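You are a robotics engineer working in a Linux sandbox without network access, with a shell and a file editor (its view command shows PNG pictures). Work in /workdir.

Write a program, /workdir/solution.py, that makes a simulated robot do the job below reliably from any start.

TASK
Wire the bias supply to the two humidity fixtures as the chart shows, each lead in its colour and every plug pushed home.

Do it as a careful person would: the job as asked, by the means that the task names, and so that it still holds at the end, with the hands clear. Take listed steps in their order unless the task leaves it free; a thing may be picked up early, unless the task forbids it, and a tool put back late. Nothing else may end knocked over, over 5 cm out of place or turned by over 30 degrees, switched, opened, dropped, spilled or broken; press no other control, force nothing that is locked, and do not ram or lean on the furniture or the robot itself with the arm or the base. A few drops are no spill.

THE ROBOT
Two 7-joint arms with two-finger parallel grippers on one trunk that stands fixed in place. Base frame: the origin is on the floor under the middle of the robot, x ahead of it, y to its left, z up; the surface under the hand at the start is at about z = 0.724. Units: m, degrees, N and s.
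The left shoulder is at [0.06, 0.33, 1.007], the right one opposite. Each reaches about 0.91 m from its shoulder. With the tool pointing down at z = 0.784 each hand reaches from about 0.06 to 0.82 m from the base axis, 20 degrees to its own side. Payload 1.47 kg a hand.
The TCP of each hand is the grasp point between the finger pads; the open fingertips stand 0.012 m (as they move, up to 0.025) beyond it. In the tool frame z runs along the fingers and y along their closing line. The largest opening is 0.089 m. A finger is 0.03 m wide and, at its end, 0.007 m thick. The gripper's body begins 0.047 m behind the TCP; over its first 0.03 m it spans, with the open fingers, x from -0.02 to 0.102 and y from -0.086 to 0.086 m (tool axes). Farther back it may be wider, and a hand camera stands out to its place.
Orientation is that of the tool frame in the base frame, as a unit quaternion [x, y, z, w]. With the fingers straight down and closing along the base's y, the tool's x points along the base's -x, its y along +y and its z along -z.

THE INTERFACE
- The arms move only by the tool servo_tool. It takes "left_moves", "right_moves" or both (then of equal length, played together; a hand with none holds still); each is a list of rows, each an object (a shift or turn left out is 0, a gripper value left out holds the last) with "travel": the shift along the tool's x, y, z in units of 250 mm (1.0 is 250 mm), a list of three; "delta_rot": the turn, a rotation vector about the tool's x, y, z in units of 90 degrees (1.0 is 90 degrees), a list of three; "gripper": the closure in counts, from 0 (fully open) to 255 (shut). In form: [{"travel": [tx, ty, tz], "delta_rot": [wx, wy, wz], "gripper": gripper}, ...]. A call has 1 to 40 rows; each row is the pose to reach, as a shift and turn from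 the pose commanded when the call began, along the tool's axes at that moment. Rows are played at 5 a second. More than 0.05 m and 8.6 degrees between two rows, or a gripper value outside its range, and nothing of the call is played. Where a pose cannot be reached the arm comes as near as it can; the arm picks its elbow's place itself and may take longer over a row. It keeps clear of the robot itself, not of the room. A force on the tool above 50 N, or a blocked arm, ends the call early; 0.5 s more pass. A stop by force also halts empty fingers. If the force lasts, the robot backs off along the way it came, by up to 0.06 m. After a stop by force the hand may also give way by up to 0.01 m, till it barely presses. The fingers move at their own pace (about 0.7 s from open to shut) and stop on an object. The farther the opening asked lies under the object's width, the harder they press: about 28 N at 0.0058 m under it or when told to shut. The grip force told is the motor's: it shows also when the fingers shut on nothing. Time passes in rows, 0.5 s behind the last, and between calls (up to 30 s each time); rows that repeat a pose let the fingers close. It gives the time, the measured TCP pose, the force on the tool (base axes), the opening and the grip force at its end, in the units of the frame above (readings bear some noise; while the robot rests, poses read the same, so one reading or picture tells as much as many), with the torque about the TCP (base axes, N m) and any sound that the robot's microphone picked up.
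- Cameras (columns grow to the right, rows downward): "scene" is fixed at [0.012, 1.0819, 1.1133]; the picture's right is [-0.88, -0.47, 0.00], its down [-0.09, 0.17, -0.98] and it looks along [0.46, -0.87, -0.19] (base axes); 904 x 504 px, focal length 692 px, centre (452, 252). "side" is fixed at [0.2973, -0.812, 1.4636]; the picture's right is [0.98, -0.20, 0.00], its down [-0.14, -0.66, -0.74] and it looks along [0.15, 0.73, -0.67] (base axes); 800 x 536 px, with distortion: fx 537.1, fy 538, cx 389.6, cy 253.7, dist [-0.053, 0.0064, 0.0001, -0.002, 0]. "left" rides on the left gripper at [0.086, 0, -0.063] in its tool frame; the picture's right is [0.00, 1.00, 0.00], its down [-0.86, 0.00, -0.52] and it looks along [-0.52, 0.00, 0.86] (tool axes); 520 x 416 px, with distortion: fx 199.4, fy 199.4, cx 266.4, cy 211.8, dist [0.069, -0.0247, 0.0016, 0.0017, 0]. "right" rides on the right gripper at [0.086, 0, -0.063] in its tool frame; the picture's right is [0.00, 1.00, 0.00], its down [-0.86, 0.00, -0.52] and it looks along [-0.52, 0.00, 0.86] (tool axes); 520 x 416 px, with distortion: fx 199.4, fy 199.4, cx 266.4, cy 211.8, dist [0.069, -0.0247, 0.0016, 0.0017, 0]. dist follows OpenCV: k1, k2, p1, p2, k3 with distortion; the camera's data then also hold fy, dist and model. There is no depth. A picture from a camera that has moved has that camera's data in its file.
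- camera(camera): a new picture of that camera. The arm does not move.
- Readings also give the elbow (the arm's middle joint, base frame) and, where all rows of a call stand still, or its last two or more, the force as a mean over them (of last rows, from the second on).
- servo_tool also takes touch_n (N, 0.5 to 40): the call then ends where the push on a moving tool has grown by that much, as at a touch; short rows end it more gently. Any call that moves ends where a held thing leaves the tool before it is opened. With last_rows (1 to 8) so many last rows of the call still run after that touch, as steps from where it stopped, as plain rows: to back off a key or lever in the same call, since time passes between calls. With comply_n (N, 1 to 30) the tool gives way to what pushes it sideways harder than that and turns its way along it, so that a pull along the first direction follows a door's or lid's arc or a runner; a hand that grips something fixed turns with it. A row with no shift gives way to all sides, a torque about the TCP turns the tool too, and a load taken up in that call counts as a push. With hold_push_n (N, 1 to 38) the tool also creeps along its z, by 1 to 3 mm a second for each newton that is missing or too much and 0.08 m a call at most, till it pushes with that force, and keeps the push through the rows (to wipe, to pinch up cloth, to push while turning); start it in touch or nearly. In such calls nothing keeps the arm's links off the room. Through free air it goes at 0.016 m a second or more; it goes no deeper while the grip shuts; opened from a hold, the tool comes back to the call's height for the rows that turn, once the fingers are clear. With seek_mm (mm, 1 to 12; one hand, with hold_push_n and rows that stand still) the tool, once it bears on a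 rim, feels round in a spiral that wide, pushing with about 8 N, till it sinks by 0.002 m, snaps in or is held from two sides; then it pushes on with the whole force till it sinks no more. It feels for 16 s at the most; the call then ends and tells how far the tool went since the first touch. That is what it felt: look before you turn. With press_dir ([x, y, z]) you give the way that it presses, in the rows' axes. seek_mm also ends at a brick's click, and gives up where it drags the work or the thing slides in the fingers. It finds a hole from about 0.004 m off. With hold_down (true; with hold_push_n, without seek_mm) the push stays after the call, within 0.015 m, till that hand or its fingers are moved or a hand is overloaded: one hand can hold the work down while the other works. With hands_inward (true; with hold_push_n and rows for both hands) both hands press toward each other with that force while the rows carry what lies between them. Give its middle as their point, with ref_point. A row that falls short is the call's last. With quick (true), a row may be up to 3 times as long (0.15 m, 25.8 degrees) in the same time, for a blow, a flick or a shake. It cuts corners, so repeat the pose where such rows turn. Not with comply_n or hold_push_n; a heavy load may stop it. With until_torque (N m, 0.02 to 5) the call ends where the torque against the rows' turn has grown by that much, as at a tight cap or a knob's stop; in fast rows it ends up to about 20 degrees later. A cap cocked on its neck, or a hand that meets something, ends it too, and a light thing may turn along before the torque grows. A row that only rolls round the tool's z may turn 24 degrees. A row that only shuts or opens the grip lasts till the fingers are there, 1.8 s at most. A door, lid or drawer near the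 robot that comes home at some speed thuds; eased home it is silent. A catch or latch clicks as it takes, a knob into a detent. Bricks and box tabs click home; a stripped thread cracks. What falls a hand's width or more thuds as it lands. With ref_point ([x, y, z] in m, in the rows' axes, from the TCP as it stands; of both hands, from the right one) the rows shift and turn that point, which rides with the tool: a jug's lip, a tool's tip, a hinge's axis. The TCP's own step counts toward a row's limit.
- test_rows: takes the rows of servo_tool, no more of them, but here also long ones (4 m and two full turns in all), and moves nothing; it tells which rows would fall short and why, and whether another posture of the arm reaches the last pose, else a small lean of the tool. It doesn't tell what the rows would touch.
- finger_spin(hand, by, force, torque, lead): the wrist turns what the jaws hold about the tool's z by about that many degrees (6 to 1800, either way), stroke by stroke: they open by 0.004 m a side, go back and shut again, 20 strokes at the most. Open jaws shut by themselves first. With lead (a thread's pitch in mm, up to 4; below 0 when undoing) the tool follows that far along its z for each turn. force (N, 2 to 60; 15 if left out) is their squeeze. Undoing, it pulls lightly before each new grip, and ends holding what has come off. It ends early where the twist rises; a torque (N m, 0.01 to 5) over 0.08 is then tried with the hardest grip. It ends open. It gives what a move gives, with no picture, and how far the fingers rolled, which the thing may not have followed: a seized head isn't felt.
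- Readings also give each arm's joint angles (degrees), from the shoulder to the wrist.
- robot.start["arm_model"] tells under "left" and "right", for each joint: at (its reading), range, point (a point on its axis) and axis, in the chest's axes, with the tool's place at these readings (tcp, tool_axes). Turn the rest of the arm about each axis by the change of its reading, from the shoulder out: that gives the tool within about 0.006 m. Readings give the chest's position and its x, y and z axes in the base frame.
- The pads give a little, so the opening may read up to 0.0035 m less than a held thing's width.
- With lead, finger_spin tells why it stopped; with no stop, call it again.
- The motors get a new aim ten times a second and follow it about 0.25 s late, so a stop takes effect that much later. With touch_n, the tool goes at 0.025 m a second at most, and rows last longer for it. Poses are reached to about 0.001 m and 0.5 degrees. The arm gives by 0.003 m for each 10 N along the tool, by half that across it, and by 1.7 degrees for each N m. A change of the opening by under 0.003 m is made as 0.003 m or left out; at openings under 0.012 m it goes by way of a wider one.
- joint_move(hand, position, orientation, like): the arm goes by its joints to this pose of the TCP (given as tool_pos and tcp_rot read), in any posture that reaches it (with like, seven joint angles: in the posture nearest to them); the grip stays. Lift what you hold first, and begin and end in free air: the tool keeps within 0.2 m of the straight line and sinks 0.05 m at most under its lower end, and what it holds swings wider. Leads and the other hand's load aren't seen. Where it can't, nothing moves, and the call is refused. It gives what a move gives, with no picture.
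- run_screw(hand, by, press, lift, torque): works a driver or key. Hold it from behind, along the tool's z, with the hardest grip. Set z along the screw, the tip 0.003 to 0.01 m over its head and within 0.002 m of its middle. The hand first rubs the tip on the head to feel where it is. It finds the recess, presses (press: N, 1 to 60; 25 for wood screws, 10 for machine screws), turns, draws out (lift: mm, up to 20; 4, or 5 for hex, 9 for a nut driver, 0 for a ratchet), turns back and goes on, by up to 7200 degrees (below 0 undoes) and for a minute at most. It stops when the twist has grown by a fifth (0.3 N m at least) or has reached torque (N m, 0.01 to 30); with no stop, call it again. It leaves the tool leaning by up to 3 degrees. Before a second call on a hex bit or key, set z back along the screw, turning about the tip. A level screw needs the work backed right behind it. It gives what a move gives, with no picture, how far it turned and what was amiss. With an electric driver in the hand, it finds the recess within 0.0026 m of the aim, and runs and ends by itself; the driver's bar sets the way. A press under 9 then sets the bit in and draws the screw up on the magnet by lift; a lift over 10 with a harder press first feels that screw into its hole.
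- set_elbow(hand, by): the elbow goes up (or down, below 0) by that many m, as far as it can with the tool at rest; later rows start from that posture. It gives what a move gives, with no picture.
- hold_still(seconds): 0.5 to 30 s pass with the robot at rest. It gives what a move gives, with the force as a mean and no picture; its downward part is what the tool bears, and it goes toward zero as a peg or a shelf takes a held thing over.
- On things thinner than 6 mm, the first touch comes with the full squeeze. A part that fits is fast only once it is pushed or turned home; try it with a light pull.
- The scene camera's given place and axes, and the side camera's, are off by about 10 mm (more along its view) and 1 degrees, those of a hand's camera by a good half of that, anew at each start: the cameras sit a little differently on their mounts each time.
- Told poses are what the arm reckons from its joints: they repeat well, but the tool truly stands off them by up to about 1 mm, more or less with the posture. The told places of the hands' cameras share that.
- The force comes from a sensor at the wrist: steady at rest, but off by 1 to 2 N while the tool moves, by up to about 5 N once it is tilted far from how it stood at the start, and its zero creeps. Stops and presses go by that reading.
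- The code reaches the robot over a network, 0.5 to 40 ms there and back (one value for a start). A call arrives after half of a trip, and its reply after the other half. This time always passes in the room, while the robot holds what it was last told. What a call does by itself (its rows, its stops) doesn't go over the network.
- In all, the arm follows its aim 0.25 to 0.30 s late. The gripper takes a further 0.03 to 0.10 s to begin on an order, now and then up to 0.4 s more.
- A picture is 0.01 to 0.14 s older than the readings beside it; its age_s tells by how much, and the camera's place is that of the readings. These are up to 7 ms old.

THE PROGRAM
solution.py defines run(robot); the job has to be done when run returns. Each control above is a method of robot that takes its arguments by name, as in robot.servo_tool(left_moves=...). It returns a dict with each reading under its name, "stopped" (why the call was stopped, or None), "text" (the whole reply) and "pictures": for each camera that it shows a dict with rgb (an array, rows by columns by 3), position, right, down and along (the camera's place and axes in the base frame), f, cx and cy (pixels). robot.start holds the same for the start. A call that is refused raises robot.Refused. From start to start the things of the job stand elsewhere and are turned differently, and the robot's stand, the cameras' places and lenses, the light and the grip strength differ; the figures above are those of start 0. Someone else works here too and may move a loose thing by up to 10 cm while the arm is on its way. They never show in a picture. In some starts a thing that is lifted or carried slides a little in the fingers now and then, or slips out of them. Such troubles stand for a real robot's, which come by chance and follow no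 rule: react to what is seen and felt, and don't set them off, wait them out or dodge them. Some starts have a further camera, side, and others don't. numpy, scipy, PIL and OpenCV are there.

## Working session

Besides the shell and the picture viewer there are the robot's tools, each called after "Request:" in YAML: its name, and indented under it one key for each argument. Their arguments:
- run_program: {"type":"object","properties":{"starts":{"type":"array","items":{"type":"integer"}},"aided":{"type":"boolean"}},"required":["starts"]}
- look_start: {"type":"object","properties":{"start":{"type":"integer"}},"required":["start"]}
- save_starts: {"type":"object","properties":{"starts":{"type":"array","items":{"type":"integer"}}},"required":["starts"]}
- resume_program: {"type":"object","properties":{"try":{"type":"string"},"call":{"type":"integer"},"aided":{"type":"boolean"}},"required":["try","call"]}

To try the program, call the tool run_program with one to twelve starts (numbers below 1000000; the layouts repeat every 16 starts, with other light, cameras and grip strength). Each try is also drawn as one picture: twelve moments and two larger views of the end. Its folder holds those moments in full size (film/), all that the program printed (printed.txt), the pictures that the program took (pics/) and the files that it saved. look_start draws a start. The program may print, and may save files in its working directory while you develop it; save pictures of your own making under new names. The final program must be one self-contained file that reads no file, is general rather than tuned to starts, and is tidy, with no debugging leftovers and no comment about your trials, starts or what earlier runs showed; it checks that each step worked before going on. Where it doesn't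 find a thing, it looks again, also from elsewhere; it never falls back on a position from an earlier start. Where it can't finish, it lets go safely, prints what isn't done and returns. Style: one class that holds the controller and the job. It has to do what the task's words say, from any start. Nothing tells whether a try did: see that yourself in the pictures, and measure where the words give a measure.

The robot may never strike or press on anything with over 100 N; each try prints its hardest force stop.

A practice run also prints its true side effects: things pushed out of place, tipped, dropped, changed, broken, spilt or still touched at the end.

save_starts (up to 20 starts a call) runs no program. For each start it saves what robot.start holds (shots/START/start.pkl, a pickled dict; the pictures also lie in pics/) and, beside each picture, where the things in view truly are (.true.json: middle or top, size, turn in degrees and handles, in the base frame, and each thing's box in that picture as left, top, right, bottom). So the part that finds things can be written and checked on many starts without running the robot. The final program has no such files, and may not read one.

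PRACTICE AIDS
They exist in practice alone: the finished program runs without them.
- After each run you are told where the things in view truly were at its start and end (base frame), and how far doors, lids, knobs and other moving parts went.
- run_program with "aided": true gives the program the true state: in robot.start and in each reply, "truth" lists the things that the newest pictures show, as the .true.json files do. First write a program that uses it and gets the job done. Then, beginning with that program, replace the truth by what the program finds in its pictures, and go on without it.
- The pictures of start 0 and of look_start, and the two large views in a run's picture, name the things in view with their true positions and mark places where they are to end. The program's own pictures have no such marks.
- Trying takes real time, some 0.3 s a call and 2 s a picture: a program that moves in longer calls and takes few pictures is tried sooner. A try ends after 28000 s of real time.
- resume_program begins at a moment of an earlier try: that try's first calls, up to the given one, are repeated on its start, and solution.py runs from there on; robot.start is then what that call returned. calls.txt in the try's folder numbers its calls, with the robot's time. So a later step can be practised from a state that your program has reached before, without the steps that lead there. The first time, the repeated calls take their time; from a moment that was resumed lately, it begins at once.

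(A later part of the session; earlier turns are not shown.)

View /workdir/shots/0/pics/000_scene.png

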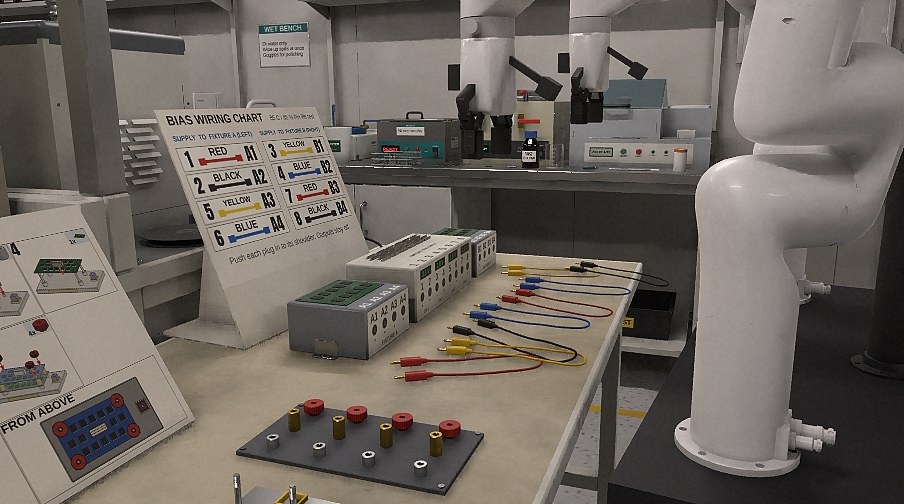

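View /workdir/shots/0/pics/000_side.png

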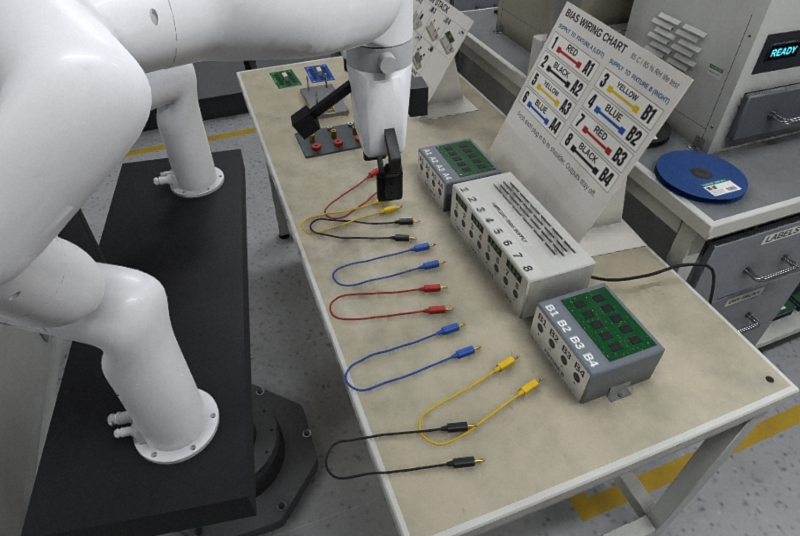

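```bash
cd /workdir; mkdir -p my; cat > mosaic.py <<'E'
import cv2, numpy as np, sys
def mosaic(ims, cols):
    h=max(i.shape[0] for i in ims); w=max(i.shape[1] for i in ims)
    rows=(len(ims)+cols-1)//cols
    M=np.zeros((rows*h,cols*w,3),np.uint8)
    for k,i in enumerate(ims):
        if i.ndim==2: i=cv2.cvtColor(i,cv2.COLOR_GRAY2BGR)
        M[k//cols*h:k//cols*h+i.shape[0],k%cols*w:k%cols*w+i.shape[1]]=i
    return M
if __name__=='__main__':
    cv2.imwrite(sys.argv[1],mosaic([cv2.imread(f) for f in sys.argv[3:]],int(sys.argv[2])))
E
for g in 0 1 2 3; do python3 mosaic.py my/scene_$g.png 2 $(for i in 0 1 2 3; do echo shots/$((g*4+i))/pics/000_scene.png; done); done
python3 -c "
import pickle
for s in range(16):
    d=pickle.load(open(f'shots/{s}/start.pkl','rb'))
    print(s,d['left_tool_pos'],d['right_tool_pos'],d['chest position'],d['left_joint angles'],d['right_joint angles'])
    for k,v in d['pictures'].items(): print('   ',k,v['position'],v['along'],v['f'],v['cx'],v['cy'],v['rgb'].shape,v.get('dist'),v.get('model'))
"
```

```text
0 [0.4331, 0.1627, 1.0424] [0.4045, -0.2248, 1.0781] [-0.0, 0.0001, 1.007] [51.0, -15.0, -23.7, 118.7, -6.2, 75.1, -150.4] [64.6, -30.2, -36.1, 120.6, -17.3, 84.9, -145.9]
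    scene [0.012  1.0819 1.1133] [ 0.4589 -0.8669 -0.1946] 692.4 452.0 252.0 (504, 904, 3) None None
    right [ 0.3186 -0.2249  1.1412] [ 0.5176  0.0012 -0.8556] 199.4 266.4 211.8 (416, 520, 3) [ 0.069  -0.0247  0.0016  0.0017  0.    ] radial
    left [0.3479 0.1625 1.1059] [ 5.179e-01  4.000e-04 -8.555e-01] 199.4 266.4 211.8 (416, 520, 3) [ 0.069  -0.0247  0.0016  0.0017  0.    ] radial
    side [ 0.2973 -0.812   1.4636] [ 0.1514  0.7273 -0.6694] 537.1 389.6 253.7 (536, 800, 3) [-0.053   0.0064  0.0001 -0.002   0.    ] radial
1 [0.3669, 0.1368, 1.0912] [0.5132, -0.3292, 1.0009] [-0.0002, 0.0, 1.0068] [44.3, -22.6, -9.5, 118.4, -3.6, 83.9, -144.2] [95.6, -43.0, -74.4, 113.2, -41.4, 83.1, -147.4]
    scene [0.1383 0.7444 1.0761] [ 0.4341 -0.8594 -0.27  ] 626.5 452.0 252.0 (504, 904, 3) None None
    right [ 0.4269 -0.3291  1.0637] [ 5.177e-01  5.000e-04 -8.556e-01] 199.4 266.4 211.8 (416, 520, 3) [ 0.069  -0.0247  0.0016  0.0017  0.    ] radial
    left [0.2816 0.1367 1.1548] [ 5.177e-01 -5.000e-04 -8.556e-01] 199.4 266.4 211.8 (416, 520, 3) [ 0.069  -0.0247  0.0016  0.0017  0.    ] radial
    side [0.4308 0.5621 1.5556] [ 0.0558 -0.5965 -0.8007] 580.1 389.6 253.7 (536, 800, 3) [-0.053   0.0064  0.0001 -0.002   0.    ] radial
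2 [0.3583, 0.1573, 1.0885] [0.4263, -0.1794, 1.0635] [0.0001, -0.0001, 1.0072] [64.1, -29.1, -25.3, 121.2, -12.1, 85.8, -137.6] [65.7, -20.8, -36.1, 117.4, -12.3, 79.9, -146.5]
    scene [0.0568 1.4174 1.5998] [ 0.2731 -0.8483 -0.4537] 692.4 452.0 252.0 (504, 904, 3) None None
    right [ 0.3404 -0.1794  1.1264] [ 0.5164  0.0012 -0.8563] 199.4 266.4 211.8 (416, 520, 3) [ 0.069  -0.0247  0.0016  0.0017  0.    ] radial
    left [0.273  0.157  1.1519] [ 0.5149  0.0033 -0.8573] 199.4 266.4 211.8 (416, 520, 3) [ 0.069  -0.0247  0.0016  0.0017  0.    ] radial
    side [ 0.0098 -1.148   1.5392] [ 0.348   0.7749 -0.5277] 715.1 389.6 253.7 (536, 800, 3) [-0.053   0.0064  0.0001 -0.002   0.    ] radial
3 [0.3799, 0.0935, 1.0851] [0.407, -0.2206, 1.0853] [0.0, -0.0, 1.0071] [48.2, -15.8, -10.0, 113.6, -2.7, 82.0, -141.0] [90.3, -42.5, -49.0, 117.3, -30.7, 93.2, -131.9]
    scene [ 0.1115 -0.8563  1.2353] [ 0.3719  0.817  -0.4406] 586.0 452.0 252.0 (504, 904, 3) None None
    right [ 0.3207 -0.2204  1.1482] [ 5.174e-01  7.000e-04 -8.557e-01] 199.4 266.4 211.8 (416, 520, 3) [ 0.069  -0.0247  0.0016  0.0017  0.    ] radial
    left [0.2949 0.0934 1.1486] [ 0.517   0.0013 -0.856 ] 199.4 266.4 211.8 (416, 520, 3) [ 0.069  -0.0247  0.0016  0.0017  0.    ] radial
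    side [0.1979 0.5676 1.5494] [ 0.3666 -0.5481 -0.7518] 590.7 389.6 253.7 (536, 800, 3) [-0.053   0.0064  0.0001 -0.002   0.    ] radial
4 [0.4295, 0.1727, 1.0568] [0.4032, -0.2268, 1.054] [-0.0001, 0.0002, 1.0069] [73.4, -21.4, -42.1, 117.4, -14.4, 79.2, -143.9] [64.5, -31.2, -37.0, 124.9, -18.4, 81.4, -145.5]
    scene [0.1351 0.703  1.224 ] [ 0.4263 -0.7739 -0.4683] 517.1 452.0 252.0 (504, 904, 3) None None
    right [ 0.317  -0.2268  1.1167] [ 0.5177  0.0012 -0.8555] 199.4 266.4 211.8 (416, 520, 3) [ 0.069  -0.0247  0.0016  0.0017  0.    ] radial
    left [0.3441 0.172  1.1201] [ 0.5175  0.0014 -0.8557] 199.4 266.4 211.8 (416, 520, 3) [ 0.069  -0.0247  0.0016  0.0017  0.    ] radial
    side [ 0.3178 -1.0988  1.598 ] [ 0.1418  0.7841 -0.6042] 715.1 389.6 253.7 (536, 800, 3) [-0.053   0.0064  0.0001 -0.002   0.    ] radial
5 [0.4915, 0.0979, 1.0261] [0.3744, -0.2722, 1.0657] [0.0001, -0.0001, 1.007] [15.5, 2.2, 13.0, 104.7, -0.5, 73.2, -151.3] [61.9, -41.3, -35.6, 128.1, -22.6, 87.6, -145.3]
    scene [ 0.0615 -0.9663  1.1436] [ 0.4171  0.8442 -0.3367] 631.1 452.0 252.0 (504, 904, 3) None None
    right [ 0.2889 -0.2721  1.1275] [ 5.177e-01 -6.000e-04 -8.556e-01] 199.4 266.4 211.8 (416, 520, 3) [ 0.069  -0.0247  0.0016  0.0017  0.    ] radial
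    left [0.4061 0.0976 1.0894] [ 0.5172  0.001  -0.8558] 199.4 266.4 211.8 (416, 520, 3) [ 0.069  -0.0247  0.0016  0.0017  0.    ] radial
    side [0.4011 0.5922 1.4925] [ 0.1323 -0.6991 -0.7027] 619.4 389.6 253.7 (536, 800, 3) [-0.053   0.0064  0.0001 -0.002   0.    ] radial
6 [0.4455, 0.1259, 1.0146] [0.4845, -0.3816, 1.0521] [-0.0, 0.0001, 1.007] [44.7, -8.3, -15.8, 117.8, -2.4, 70.2, -150.1] [81.5, -40.4, -65.2, 111.3, -36.1, 88.6, -156.3]
    scene [0.2133 0.6806 1.2393] [ 0.3191 -0.8263 -0.4642] 552.0 452.0 252.0 (504, 904, 3) None None
    right [ 0.3984 -0.3816  1.115 ] [ 0.5178  0.0011 -0.8554] 199.4 266.4 211.8 (416, 520, 3) [ 0.069  -0.0247  0.0016  0.0017  0.    ] radial
    left [0.36   0.126  1.0782] [ 5.174e-01  1.000e-04 -8.557e-01] 199.4 266.4 211.8 (416, 520, 3) [ 0.069  -0.0247  0.0016  0.0017  0.    ] radial
    side [0.3179 1.2803 1.7895] [ 0.1155 -0.8067 -0.5796] 715.1 389.6 253.7 (536, 800, 3) [-0.053   0.0064  0.0001 -0.002   0.    ] radial
7 [0.4426, 0.1351, 1.044] [0.4624, -0.3053, 1.0501] [0.0001, -0.0, 1.007] [38.4, -9.8, -10.4, 114.6, -1.8, 75.1, -151.4] [84.4, -40.5, -59.5, 116.3, -34.1, 87.6, -146.2]
    scene [0.2332 0.7459 1.0768] [ 0.2965 -0.9172 -0.2661] 648.0 452.0 252.0 (504, 904, 3) None None
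    right [ 0.3761 -0.3053  1.113 ] [ 5.173e-01 -3.000e-04 -8.559e-01] 199.4 266.4 211.8 (416, 520, 3) [ 0.069  -0.0247  0.0016  0.0017  0.    ] radial
    left [0.3572 0.1347 1.1073] [ 0.5156  0.001  -0.8569] 199.4 266.4 211.8 (416, 520, 3) [ 0.069  -0.0247  0.0016  0.0017  0.    ] radial
    side [0.5105 0.4761 1.6041] [-0.0077 -0.5475 -0.8368] 614.2 389.6 253.7 (536, 800, 3) [-0.053   0.0064  0.0001 -0.002   0.    ] radial
8 [0.3803, 0.0954, 1.0999] [0.4608, -0.3886, 1.0916] [-0.0, 0.0, 1.0071] [48.2, -15.8, -10.0, 111.1, -2.7, 84.4, -141.1] [-61.6, -20.9, 43.5, 110.9, 14.3, 84.8, 158.6]
    scene [0.2533 0.7253 1.2344] [ 0.2719 -0.8618 -0.4282] 606.0 452.0 252.0 (504, 904, 3) None None
    right [ 0.3746 -0.3885  1.1542] [ 0.5165 -0.     -0.8563] 199.4 266.4 211.8 (416, 520, 3) [ 0.069  -0.0247  0.0016  0.0017  0.    ] radial
    left [0.2948 0.0952 1.1634] [ 0.5172  0.     -0.8558] 199.4 266.4 211.8 (416, 520, 3) [ 0.069  -0.0247  0.0016  0.0017  0.    ] radial
    side [-0.3158 -1.1333  1.9998] [ 0.4434  0.5326 -0.7209] 715.1 389.6 253.7 (536, 800, 3) [-0.053   0.0064  0.0001 -0.002   0.    ] radial
9 [0.441, 0.1408, 1.0225] [0.3963, -0.2387, 1.0855] [0.0001, 0.0001, 1.007] [47.2, -10.8, -19.2, 118.7, -3.7, 71.6, -150.5] [88.4, -46.6, -47.1, 119.3, -32.3, 95.4, -131.5]
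    scene [0.18   0.7325 1.1353] [ 0.3295 -0.8761 -0.3518] 692.4 452.0 252.0 (504, 904, 3) None None
    right [ 0.3104 -0.2386  1.1483] [ 5.172e-01 -1.000e-04 -8.559e-01] 199.4 266.4 211.8 (416, 520, 3) [ 0.069  -0.0247  0.0016  0.0017  0.    ] radial
    left [0.3554 0.1405 1.0857] [ 0.5171 -0.0012 -0.8559] 199.4 266.4 211.8 (416, 520, 3) [ 0.069  -0.0247  0.0016  0.0017  0.    ] radial
    side [0.6278 0.4656 1.6045] [-0.1818 -0.4908 -0.8521] 558.2 389.6 253.7 (536, 800, 3) [-0.053   0.0064  0.0001 -0.002   0.    ] radial
10 [0.384, 0.0769, 1.1066] [0.3941, -0.2428, 1.0975] [-0.0, 0.0001, 1.0069] [43.6, -12.7, -4.9, 107.3, -1.1, 85.3, -141.1] [87.0, -45.7, -45.7, 117.7, -31.1, 96.7, -132.6]
    scene [0.1457 0.6406 1.2913] [ 0.3193 -0.8038 -0.5019] 569.8 452.0 252.0 (504, 904, 3) None None
    right [ 0.3078 -0.2425  1.1603] [ 5.172e-01  6.000e-04 -8.558e-01] 199.4 266.4 211.8 (416, 520, 3) [ 0.069  -0.0247  0.0016  0.0017  0.    ] radial
    left [0.2985 0.0768 1.17  ] [ 5.168e-01 -1.000e-04 -8.560e-01] 199.4 266.4 211.8 (416, 520, 3) [ 0.069  -0.0247  0.0016  0.0017  0.    ] radial
    side [0.7219 0.3199 1.6566] [-0.316  -0.4069 -0.8571] 591.6 389.6 253.7 (536, 800, 3) [-0.053   0.0064  0.0001 -0.002   0.    ] radial
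11 [0.3733, 0.1194, 1.0726] [0.4561, -0.2622, 1.0576] [0.0001, -0.0002, 1.0071] [43.4, -19.9, -7.8, 119.4, -2.7, 80.3, -143.5] [87.6, -37.6, -57.9, 115.8, -31.4, 86.9, -142.5]
    scene [0.0708 0.6321 1.2153] [ 0.544  -0.7026 -0.4587] 527.8 452.0 252.0 (504, 904, 3) None None
    right [ 0.3699 -0.2624  1.1202] [ 0.5194 -0.0014 -0.8546] 199.4 266.4 211.8 (416, 520, 3) [ 0.069  -0.0247  0.0016  0.0017  0.    ] radial
    left [0.2878 0.1191 1.1357] [ 0.5179 -0.0022 -0.8555] 199.4 266.4 211.8 (416, 520, 3) [ 0.069  -0.0247  0.0016  0.0017  0.    ] radial
    side [ 0.7993 -0.6335  1.5791] [-0.2342  0.5518 -0.8004] 519.2 389.6 253.7 (536, 800, 3) [-0.053   0.0064  0.0001 -0.002   0.    ] radial
12 [0.497, 0.1137, 0.9993] [0.4562, -0.1987, 1.0345] [-0.0001, 0.0, 1.0068] [12.8, 2.3, 13.8, 109.0, -0.6, 68.7, -153.3] [95.0, -31.7, -61.6, 116.9, -27.9, 80.6, -137.7]
    scene [ 0.4071 -0.8923  1.282 ] [ 0.0823  0.8475 -0.5245] 550.9 452.0 252.0 (504, 904, 3) None None
    right [ 0.3701 -0.1983  1.0975] [ 5.168e-01 -2.000e-04 -8.560e-01] 199.4 266.4 211.8 (416, 520, 3) [ 0.069  -0.0247  0.0016  0.0017  0.    ] radial
    left [0.4115 0.1137 1.0627] [ 0.5171 -0.0013 -0.8559] 199.4 266.4 211.8 (416, 520, 3) [ 0.069  -0.0247  0.0016  0.0017  0.    ] radial
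    side [0.1564 0.6555 1.35  ] [ 0.3845 -0.7081 -0.5923] 545.5 389.6 253.7 (536, 800, 3) [-0.053   0.0064  0.0001 -0.002   0.    ] radial
13 [0.4423, 0.1357, 1.0341] [0.4413, -0.2401, 1.0558] [-0.0001, 0.0002, 1.007] [54.5, -10.8, -25.3, 116.2, -4.8, 73.6, -149.0] [88.3, -38.2, -55.6, 117.7, -30.6, 86.8, -138.6]
    scene [0.0749 0.6919 1.1373] [ 0.5126 -0.7861 -0.3454] 590.3 452.0 252.0 (504, 904, 3) None None
    right [ 0.3554 -0.2397  1.1189] [ 0.5165 -0.001  -0.8563] 199.4 266.4 211.8 (416, 520, 3) [ 0.069  -0.0247  0.0016  0.0017  0.    ] radial
    left [0.3569 0.1357 1.0978] [ 5.175e-01 -8.000e-04 -8.557e-01] 199.4 266.4 211.8 (416, 520, 3) [ 0.069  -0.0247  0.0016  0.0017  0.    ] radial
    side [ 0.2679 -1.122   1.6209] [ 0.2199  0.7613 -0.61  ] 715.1 389.6 253.7 (536, 800, 3) [-0.053   0.0064  0.0001 -0.002   0.    ] radial
14 [0.4253, 0.1833, 1.0043] [0.4233, -0.1873, 1.0444] [0.0, 0.0001, 1.0068] [73.2, -23.3, -44.5, 126.6, -17.1, 71.3, -143.2] [65.8, -22.4, -37.1, 121.4, -13.7, 77.2, -146.1]
    scene [0.1101 0.7959 1.1557] [ 0.3849 -0.8544 -0.3491] 632.0 452.0 252.0 (504, 904, 3) None None
    right [ 0.3383 -0.1871  1.105 ] [ 0.5172 -0.0021 -0.8559] 199.4 266.4 211.8 (416, 520, 3) [ 0.069  -0.0247  0.0016  0.0017  0.    ] radial
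    left [0.3397 0.1832 1.0679] [ 5.175e-01 -5.000e-04 -8.557e-01] 199.4 266.4 211.8 (416, 520, 3) [ 0.069  -0.0247  0.0016  0.0017  0.    ] radial
    side [ 0.1814 -0.78    1.3847] [ 0.2634  0.7182 -0.6441] 523.8 389.6 253.7 (536, 800, 3) [-0.053   0.0064  0.0001 -0.002   0.    ] radial
15 [0.3904, 0.0309, 1.0539] [0.4441, -0.4215, 1.075] [-0.0001, -0.0, 1.0071] [44.5, -6.6, -2.2, 109.9, -0.3, 76.7, -137.7] [-67.2, -24.1, 43.4, 115.4, 16.4, 82.9, 151.5]
    scene [0.135  0.9362 1.3253] [ 0.3363 -0.8666 -0.3686] 692.4 452.0 252.0 (504, 904, 3) None None
    right [ 0.3581 -0.4214  1.1377] [ 5.164e-01 -6.000e-04 -8.564e-01] 199.4 266.4 211.8 (416, 520, 3) [ 0.069  -0.0247  0.0016  0.0017  0.    ] radial
    left [0.3051 0.0309 1.1176] [ 5.165e-01 -8.000e-04 -8.563e-01] 199.4 266.4 211.8 (416, 520, 3) [ 0.069  -0.0247  0.0016  0.0017  0.    ] radial
    side [ 0.0926 -0.9748  1.1443] [ 0.4307  0.8381 -0.3349] 641.0 389.6 253.7 (536, 800, 3) [-0.053   0.0064  0.0001 -0.002   0.    ] radial
```

View /workdir/my/scene_0.png

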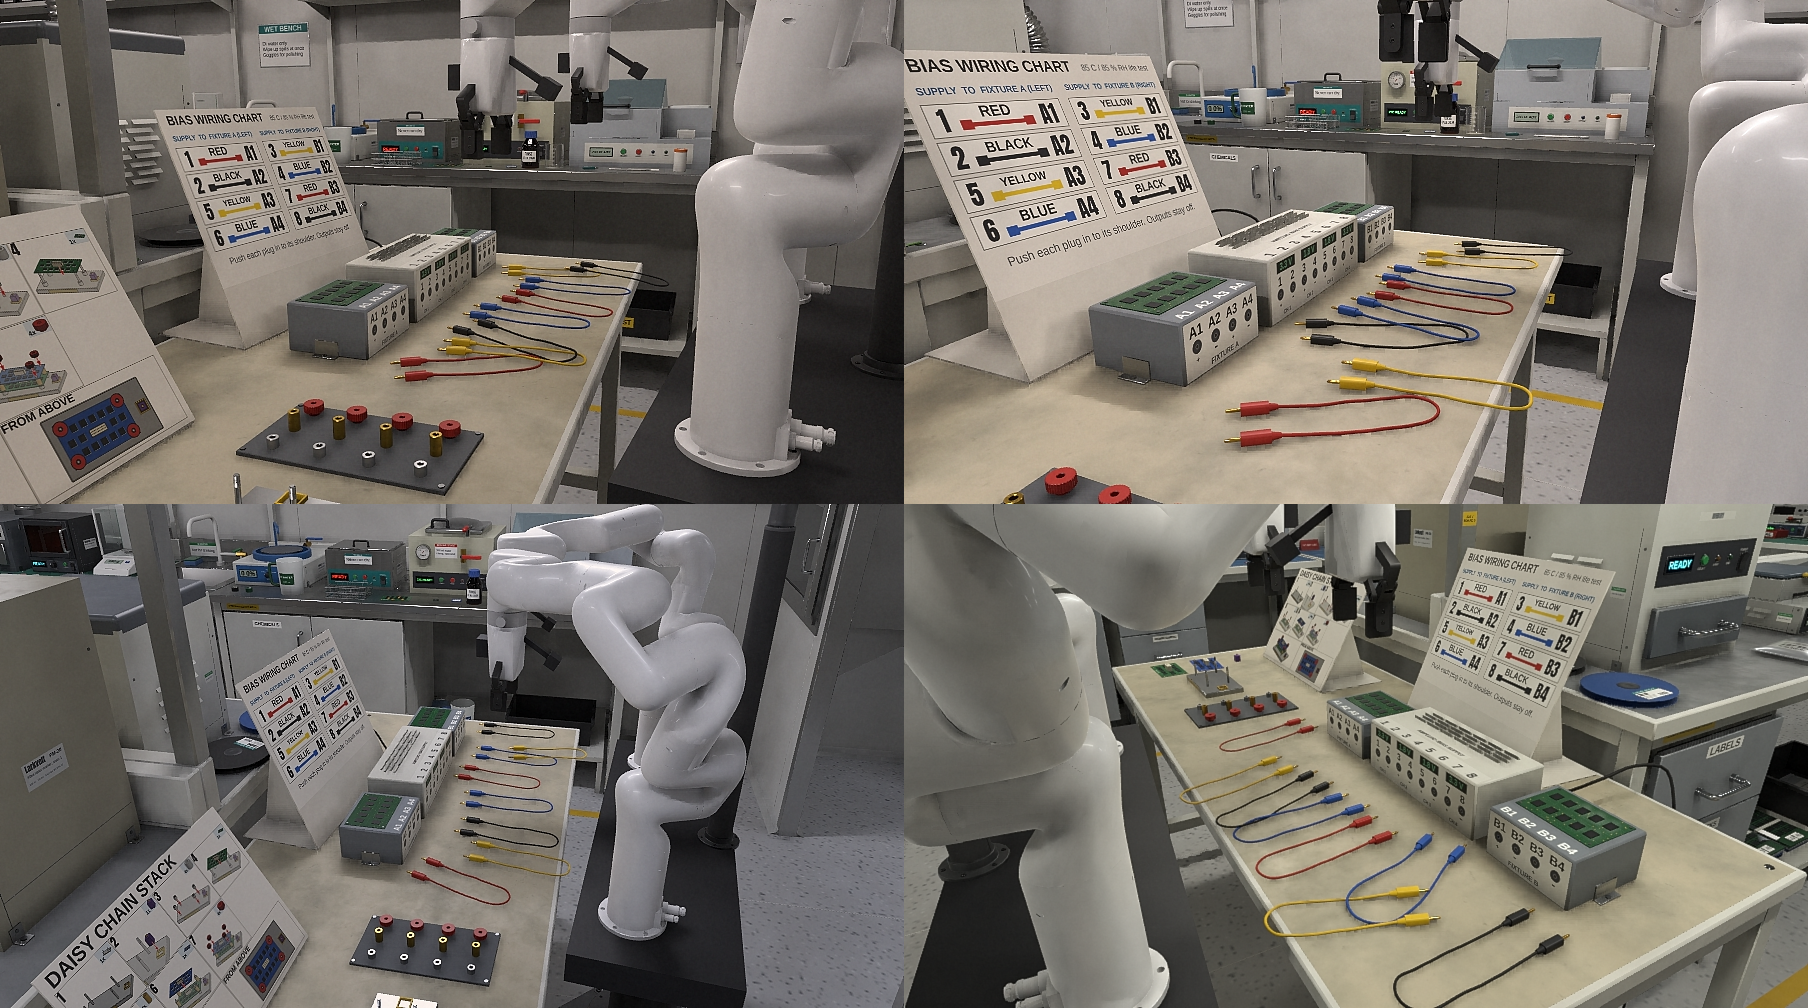

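View /workdir/my/scene_1.png

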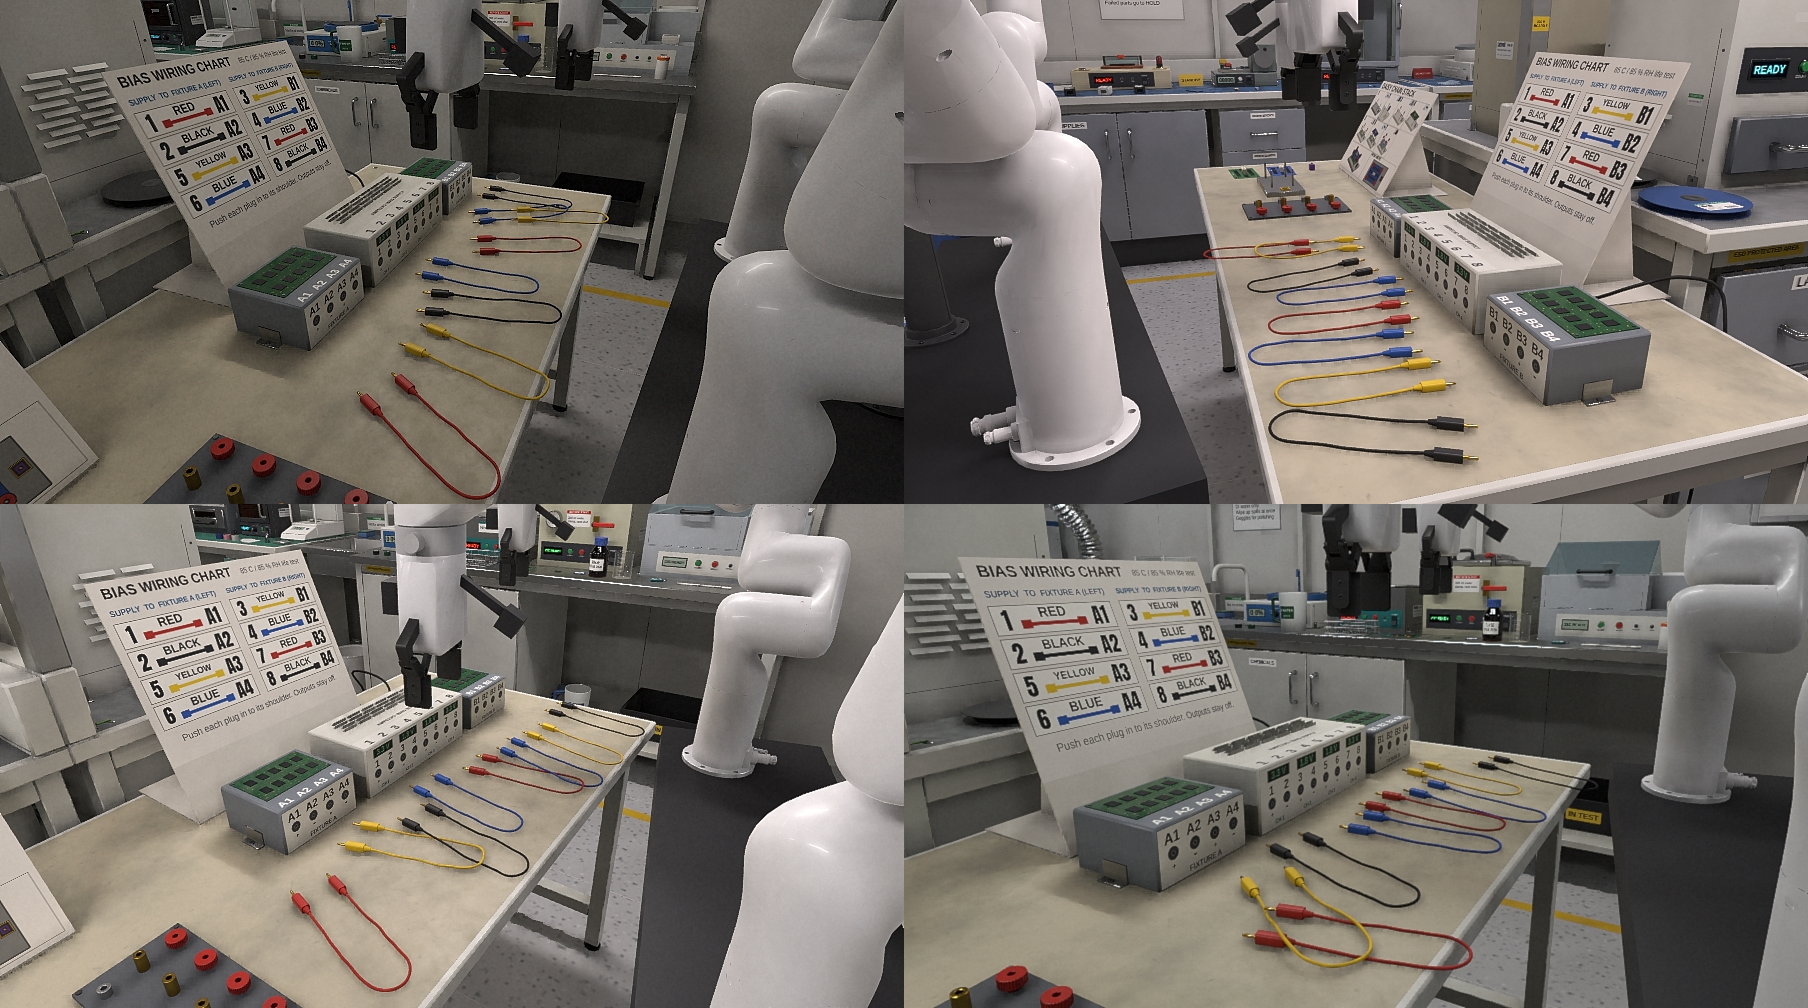

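View /workdir/my/scene_2.png

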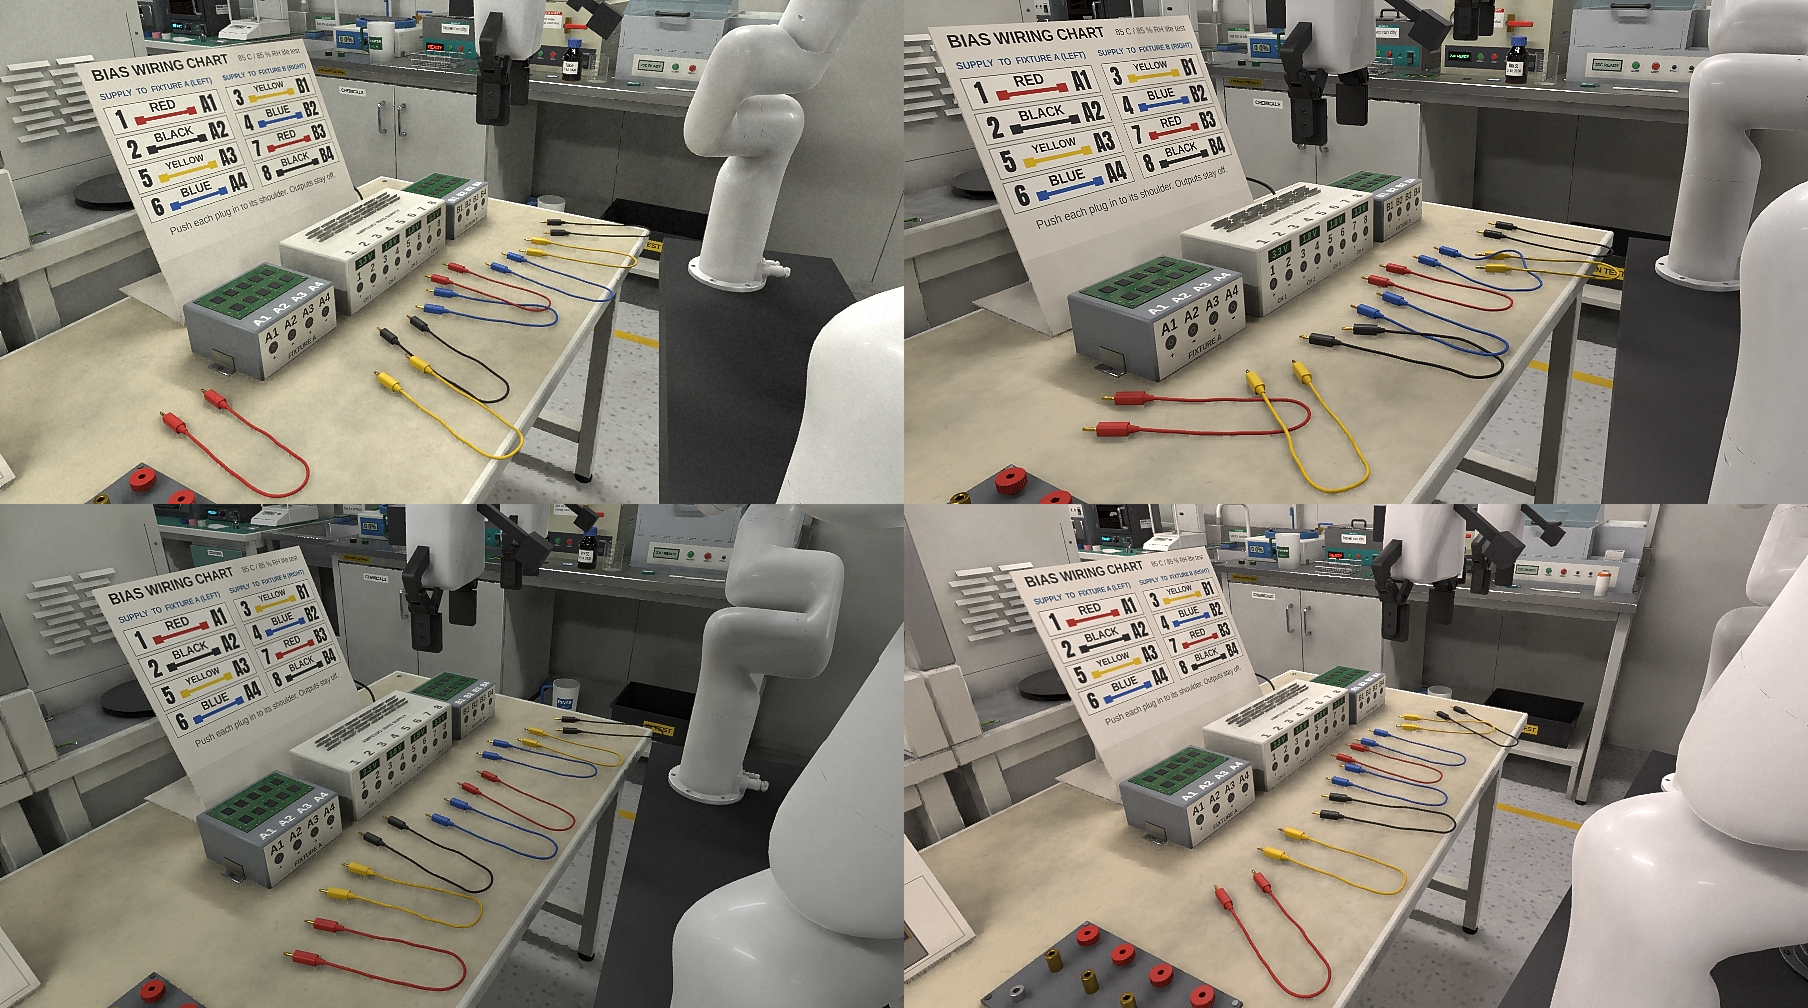

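View /workdir/my/scene_3.png

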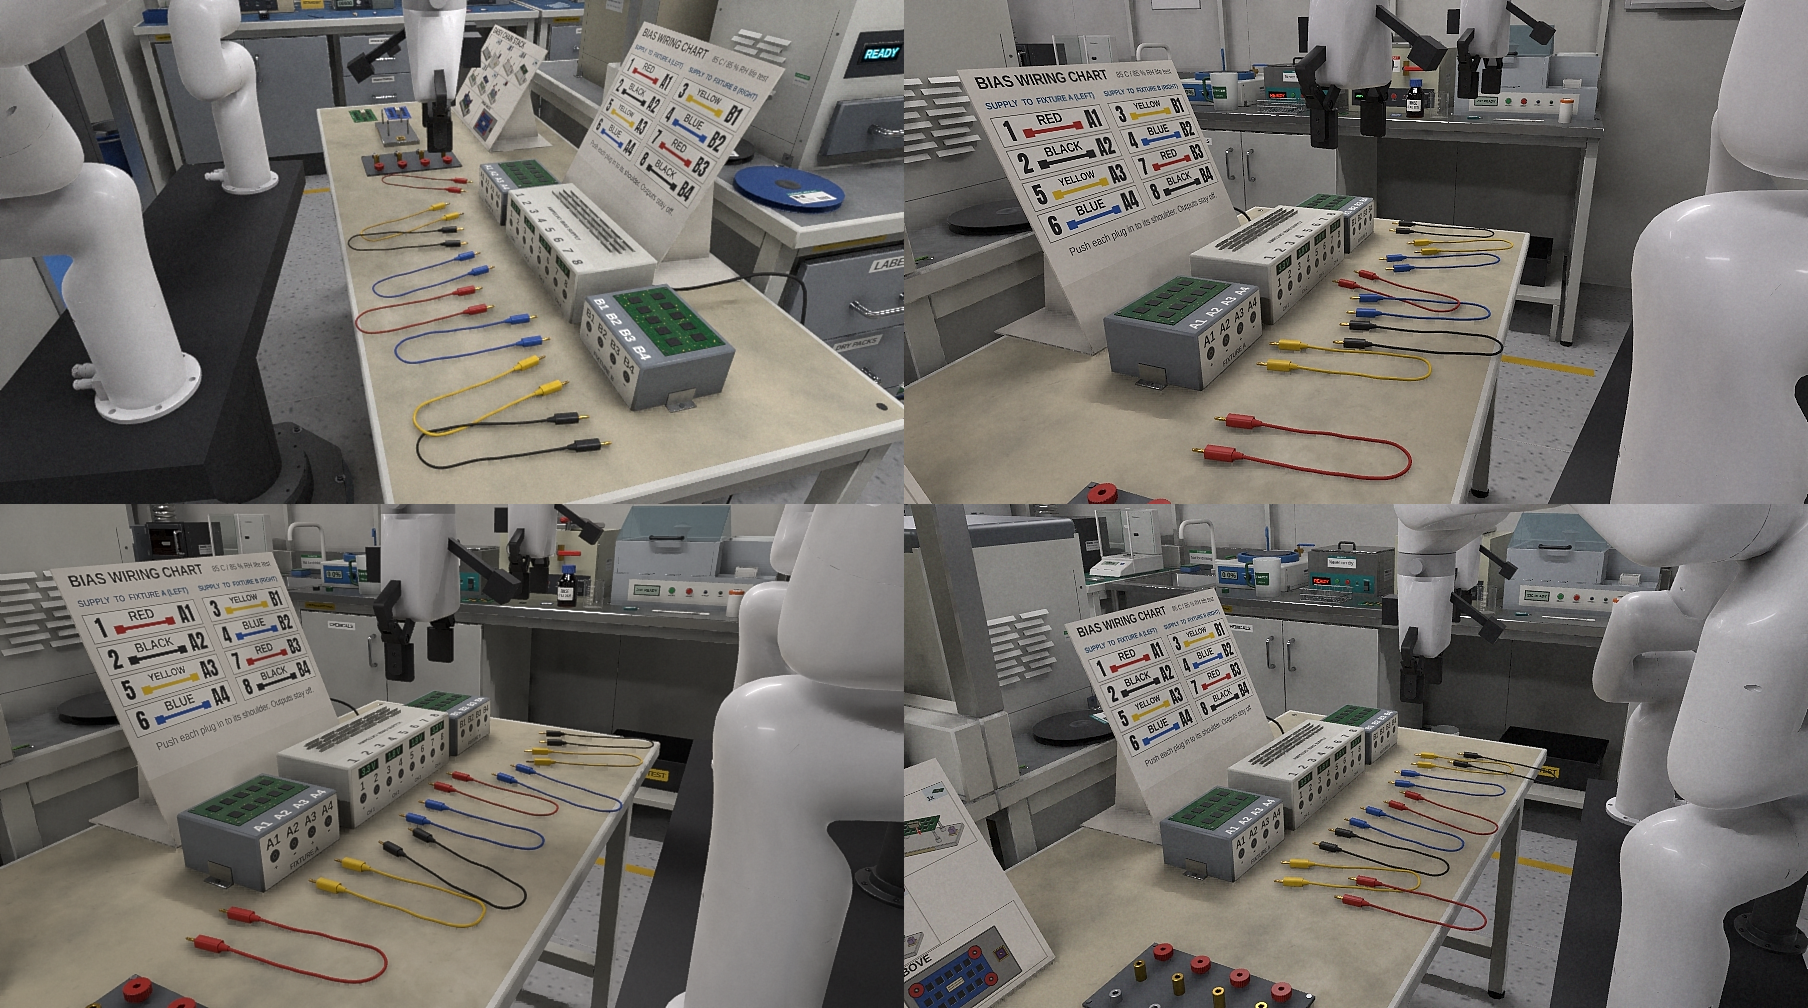

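```bash
cd /workdir; cat > solution.py <<'E'
import numpy as np, pickle, time
from scipy.spatial.transform import Rotation as Rot, Slerp
DOWN=Rot.from_quat([0,1,0,0])
def ori(yaw=0,pitch=0):
    return Rot.from_euler('z',yaw,degrees=True)*Rot.from_euler('y',-pitch,degrees=True)*DOWN
class J:
    def __init__(s,robot):
        s.r=robot; s.last=robot.start; s.n=0
    def pose(s,h):
        return np.array(s.last[h+'_tool_pos']),Rot.from_quat(s.last[h+'_tcp_rot'])
    def move(s,h,p,R,grip=None,step=0.035,**kw):
        p0,R0=s.pose(h)
        d=R0.inv().apply(np.array(p)-p0); w=(R0.inv()*R).as_rotvec(degrees=True)
        n=int(max(1,np.ceil(np.linalg.norm(d)/step),np.ceil(np.linalg.norm(w)/7)))
        rows=[dict(travel=(d*k/n/0.25).tolist(),delta_rot=(w*k/n/90).tolist()) for k in range(1,n+1)]
        if grip is not None:
            for r in rows: r['gripper']=grip
        t=time.time()
        s.last=s.r.servo_tool(**{h+'_moves':rows},**kw)
        print('move',h,np.round(p,4),'->',s.last[h+'_tool_pos'],np.round((R.inv()*s.pose(h)[1]).as_rotvec(degrees=True),2),s.last[h+'_finger_gap'],s.last['stopped'],list(s.last.get('pictures',{})),s.last['time'],round(time.time()-t,2),s.last[h+'_joint angles'])
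    def look(s,c):
        r=s.r.camera(camera=c)
        pickle.dump(dict(r),open(f'look{s.n:02d}.pkl','wb')); s.n+=1
        print('look',s.n-1,r.keys(),r['text'][:200])
        print([t for t in r.get('truth',[]) if 'lead' not in t['name'] and 'plug' not in t['name']])
def run(robot):
    j=J(robot)
    print([a for a in dir(robot) if not a.startswith('_')])
    j.move('right',[0.40,-0.38,1.0],ori())
    print(j.last['text'])
    j.move('left',[0.5,0.18,0.9],ori()); j.look('left')
    j.move('left',[0.5,0.18,0.80],ori(),grip=128); j.look('left')
    j.move('left',[0.53,0.18,0.77],ori(10),grip=220); j.look('left'); j.look('scene')
    j.move('left',[0.53,0.18,0.77],ori(10,30),grip=220); j.look('left'); j.look('scene')
    j.move('left',[0.53,0.18,0.79],ori(10,30),grip=0); j.look('left')
    j.move('left',[0.56,-0.05,0.79],ori(10,30),grip=0); j.look('left')
    j.move('left',[0.56,-0.05,0.82],ori(10,0),grip=0); j.look('left')
    j.move('left',[0.56,-0.05,0.82],ori(10,0),grip=255); j.look('left')
    j.move('left',[0.45,0.3,0.95],ori(0,0),grip=0)
    j.move('right',[0.6,-0.3,0.79],ori(10,30),grip=0); j.look('right')
    j.move('right',[0.56,-0.05,0.79],ori(10,30),grip=0); j.look('right')
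E
```

```text
(no output)
```

Request:
run_program:
  starts: [0]
  aided: true

```text
start 0: the program ran to its end; ended at 22 s after 24 calls; force stops 0; side effects: none; picture: runs/002_start0/film.png
truly, at the start (base frame, m): red test lead middle [0.413, 0.196, 0.726]; red banana plug middle [0.487, 0.292, 0.73], turned -51.0 degrees; red banana plug middle [0.522, 0.248, 0.73], turned -51.0 degrees; black test lead middle [0.39, 0.093, 0.727]; black banana plug middle [0.519, 0.085, 0.73], turned -99.0 degrees; black banana plug middle [0.498, 0.032, 0.73], turned -106.0 degrees; yellow test lead middle [0.37, 0.131, 0.728]; yellow banana plug middle [0.483, 0.175, 0.73], turned -74.0 degrees; yellow banana plug middle [0.494, 0.137, 0.73], turned -79.0 degrees; blue test lead middle [0.416, -0.044, 0.726]; blue banana plug middle [0.531, -0.005, 0.73], turned -85.0 degrees; blue banana plug middle [0.536, -0.061, 0.73], turned -85.0 degrees; yellow test lead middle [0.494, -0.391, 0.726]; yellow banana plug middle [0.593, -0.322, 0.73], turned -69.0 degrees; yellow banana plug middle [0.613, -0.374, 0.73], turned -69.0 degrees; blue test lead middle [0.408, -0.278, 0.726]
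truly, at the end (base frame, m): red test lead middle [0.413, 0.196, 0.726]; red banana plug middle [0.487, 0.292, 0.73], turned -51.0 degrees; red banana plug middle [0.522, 0.248, 0.73], turned -51.0 degrees; black test lead middle [0.39, 0.093, 0.727]; black banana plug middle [0.519, 0.085, 0.73], turned -99.0 degrees; black banana plug middle [0.498, 0.032, 0.73], turned -106.0 degrees; yellow test lead middle [0.37, 0.131, 0.728]; yellow banana plug middle [0.483, 0.175, 0.73], turned -74.0 degrees; yellow banana plug middle [0.494, 0.137, 0.73], turned -79.0 degrees; blue test lead middle [0.416, -0.044, 0.726]; blue banana plug middle [0.531, -0.005, 0.73], turned -85.0 degrees; blue banana plug middle [0.536, -0.061, 0.73], turned -85.0 degrees; yellow test lead middle [0.494, -0.391, 0.726]; yellow banana plug middle [0.593, -0.322, 0.73], turned -69.0 degrees; yellow banana plug middle [0.613, -0.374, 0.73], turned -69.0 degrees; blue test lead middle [0.408, -0.278, 0.726]
] [ 0.    0.   -0.11] 0.0888 None [] 3.5 1.21 [47.1, 4.2, -28.8, 124.3, 2.6, 52.1, -163.1]
look 0 dict_keys(['stopped', 'text', 'taken', 'truth', 'pictures']) taken
[]
move left [0.5  0.18 0.8 ] -> [0.4994, 0.1805, 0.7997] [-0.11  0.23  0.  ] 0.0444 None [] 4.6 0.9 [43.7, 16.0, -24.9, 129.0, 11.0, 37.1, -169.2]
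look 1 dict_keys(['stopped', 'text', 'taken', 'truth', 'pictures']) taken
[]
move left [0.53 0.18 0.77] -> [0.5308, 0.1791, 0.7704] [ 0.13 -0.22  0.13] 0.0126 None [] 5.6 0.74 [43.2, 25.1, -25.5, 122.7, 18.4, 35.5, -165.4]
look 2 dict_keys(['stopped', 'text', 'taken', 'truth', 'pictures']) taken
[]
look 3 dict_keys(['stopped', 'text', 'taken', 'truth', 'pictures']) taken
[]
move left [0.53 0.18 0.77] -> [0.5294, 0.1798, 0.77] [ 0.19 -0.12 -0.03] 0.0126 None [] 7.3 1.22 [68.0, 28.0, -42.4, 143.9, 9.2, -8.5, -146.5]
look 4 dict_keys(['stopped', 'text', 'taken', 'truth', 'pictures']) taken
[]
look 5 dict_keys(['stopped', 'text', 'taken', 'truth', 'pictures']) taken
[]
move left [0.53 0.18 0.79] -> [0.5301, 0.1802, 0.7906] [-0.14  0.45 -0.17] 0.0888 None [] 8.1 0.62 [73.9, 25.2, -48.7, 144.0, 9.2, -4.1, -147.2]
look 6 dict_keys(['stopped', 'text', 'taken', 'truth', 'pictures']) taken
[]
move left [ 0.56 -0.05  0.79] -> [0.5604, -0.0504, 0.7889] [-0.24  0.06  0.2 ] 0.0888 None [] 10.1 1.48 [84.7, 48.1, -46.6, 107.3, 16.3, 21.5, -130.8]
look 7 dict_keys(['stopped', 'text', 'taken', 'truth', 'pictures']) taken
[]
move left [ 0.56 -0.05  0.82] -> [0.5592, -0.0502, 0.8208] [ 0.04 -0.46  0.13] 0.0888 None [] 11.7 1.17 [60.9, 43.7, -31.6, 85.3, 25.0, 57.7, -147.0]
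look 8 dict_keys(['stopped', 'text', 'taken', 'truth', 'pictures']) taken
[]
move left [ 0.56 -0.05  0.82] -> [0.5605, -0.0493, 0.8192] [0.34 0.03 0.13] 0.0 None [] 13.0 0.99 [60.2, 43.9, -31.2, 84.9, 25.3, 58.0, -147.4]
look 9 dict_keys(['stopped', 'text', 'taken', 'truth', 'pictures']) taken
[]
move left [0.45 0.3  0.95] -> [0.4484, 0.2983, 0.9518] [-0.23  0.11 -0.23] 0.0888 None [] 16.8 2.53 [57.1, -21.7, -48.0, 133.7, -18.3, 62.6, -159.9]
move right [ 0.6  -0.3   0.79] -> [0.5999, -0.3011, 0.7897] [ 0.23 -0.23  0.08] 0.0888 None [] 19.3 1.69 [139.6, -29.9, -145.8, 126.0, -88.3, 4.7, -116.8]
look 10 dict_keys(['stopped', 'text', 'taken', 'truth', 'pictures']) taken
[]
move right [ 0.56 -0.05  0.79] -> [0.5594, -0.0499, 0.7896] [ 0.14  0.1  -0.14] 0.0888 None [] 21.5 1.52 [158.5, -40.5, -125.9, 120.0, -93.3, 34.5, -91.2]
look 11 dict_keys(['stopped', 'text', 'taken', 'truth', 'pictures']) taken
[]
```

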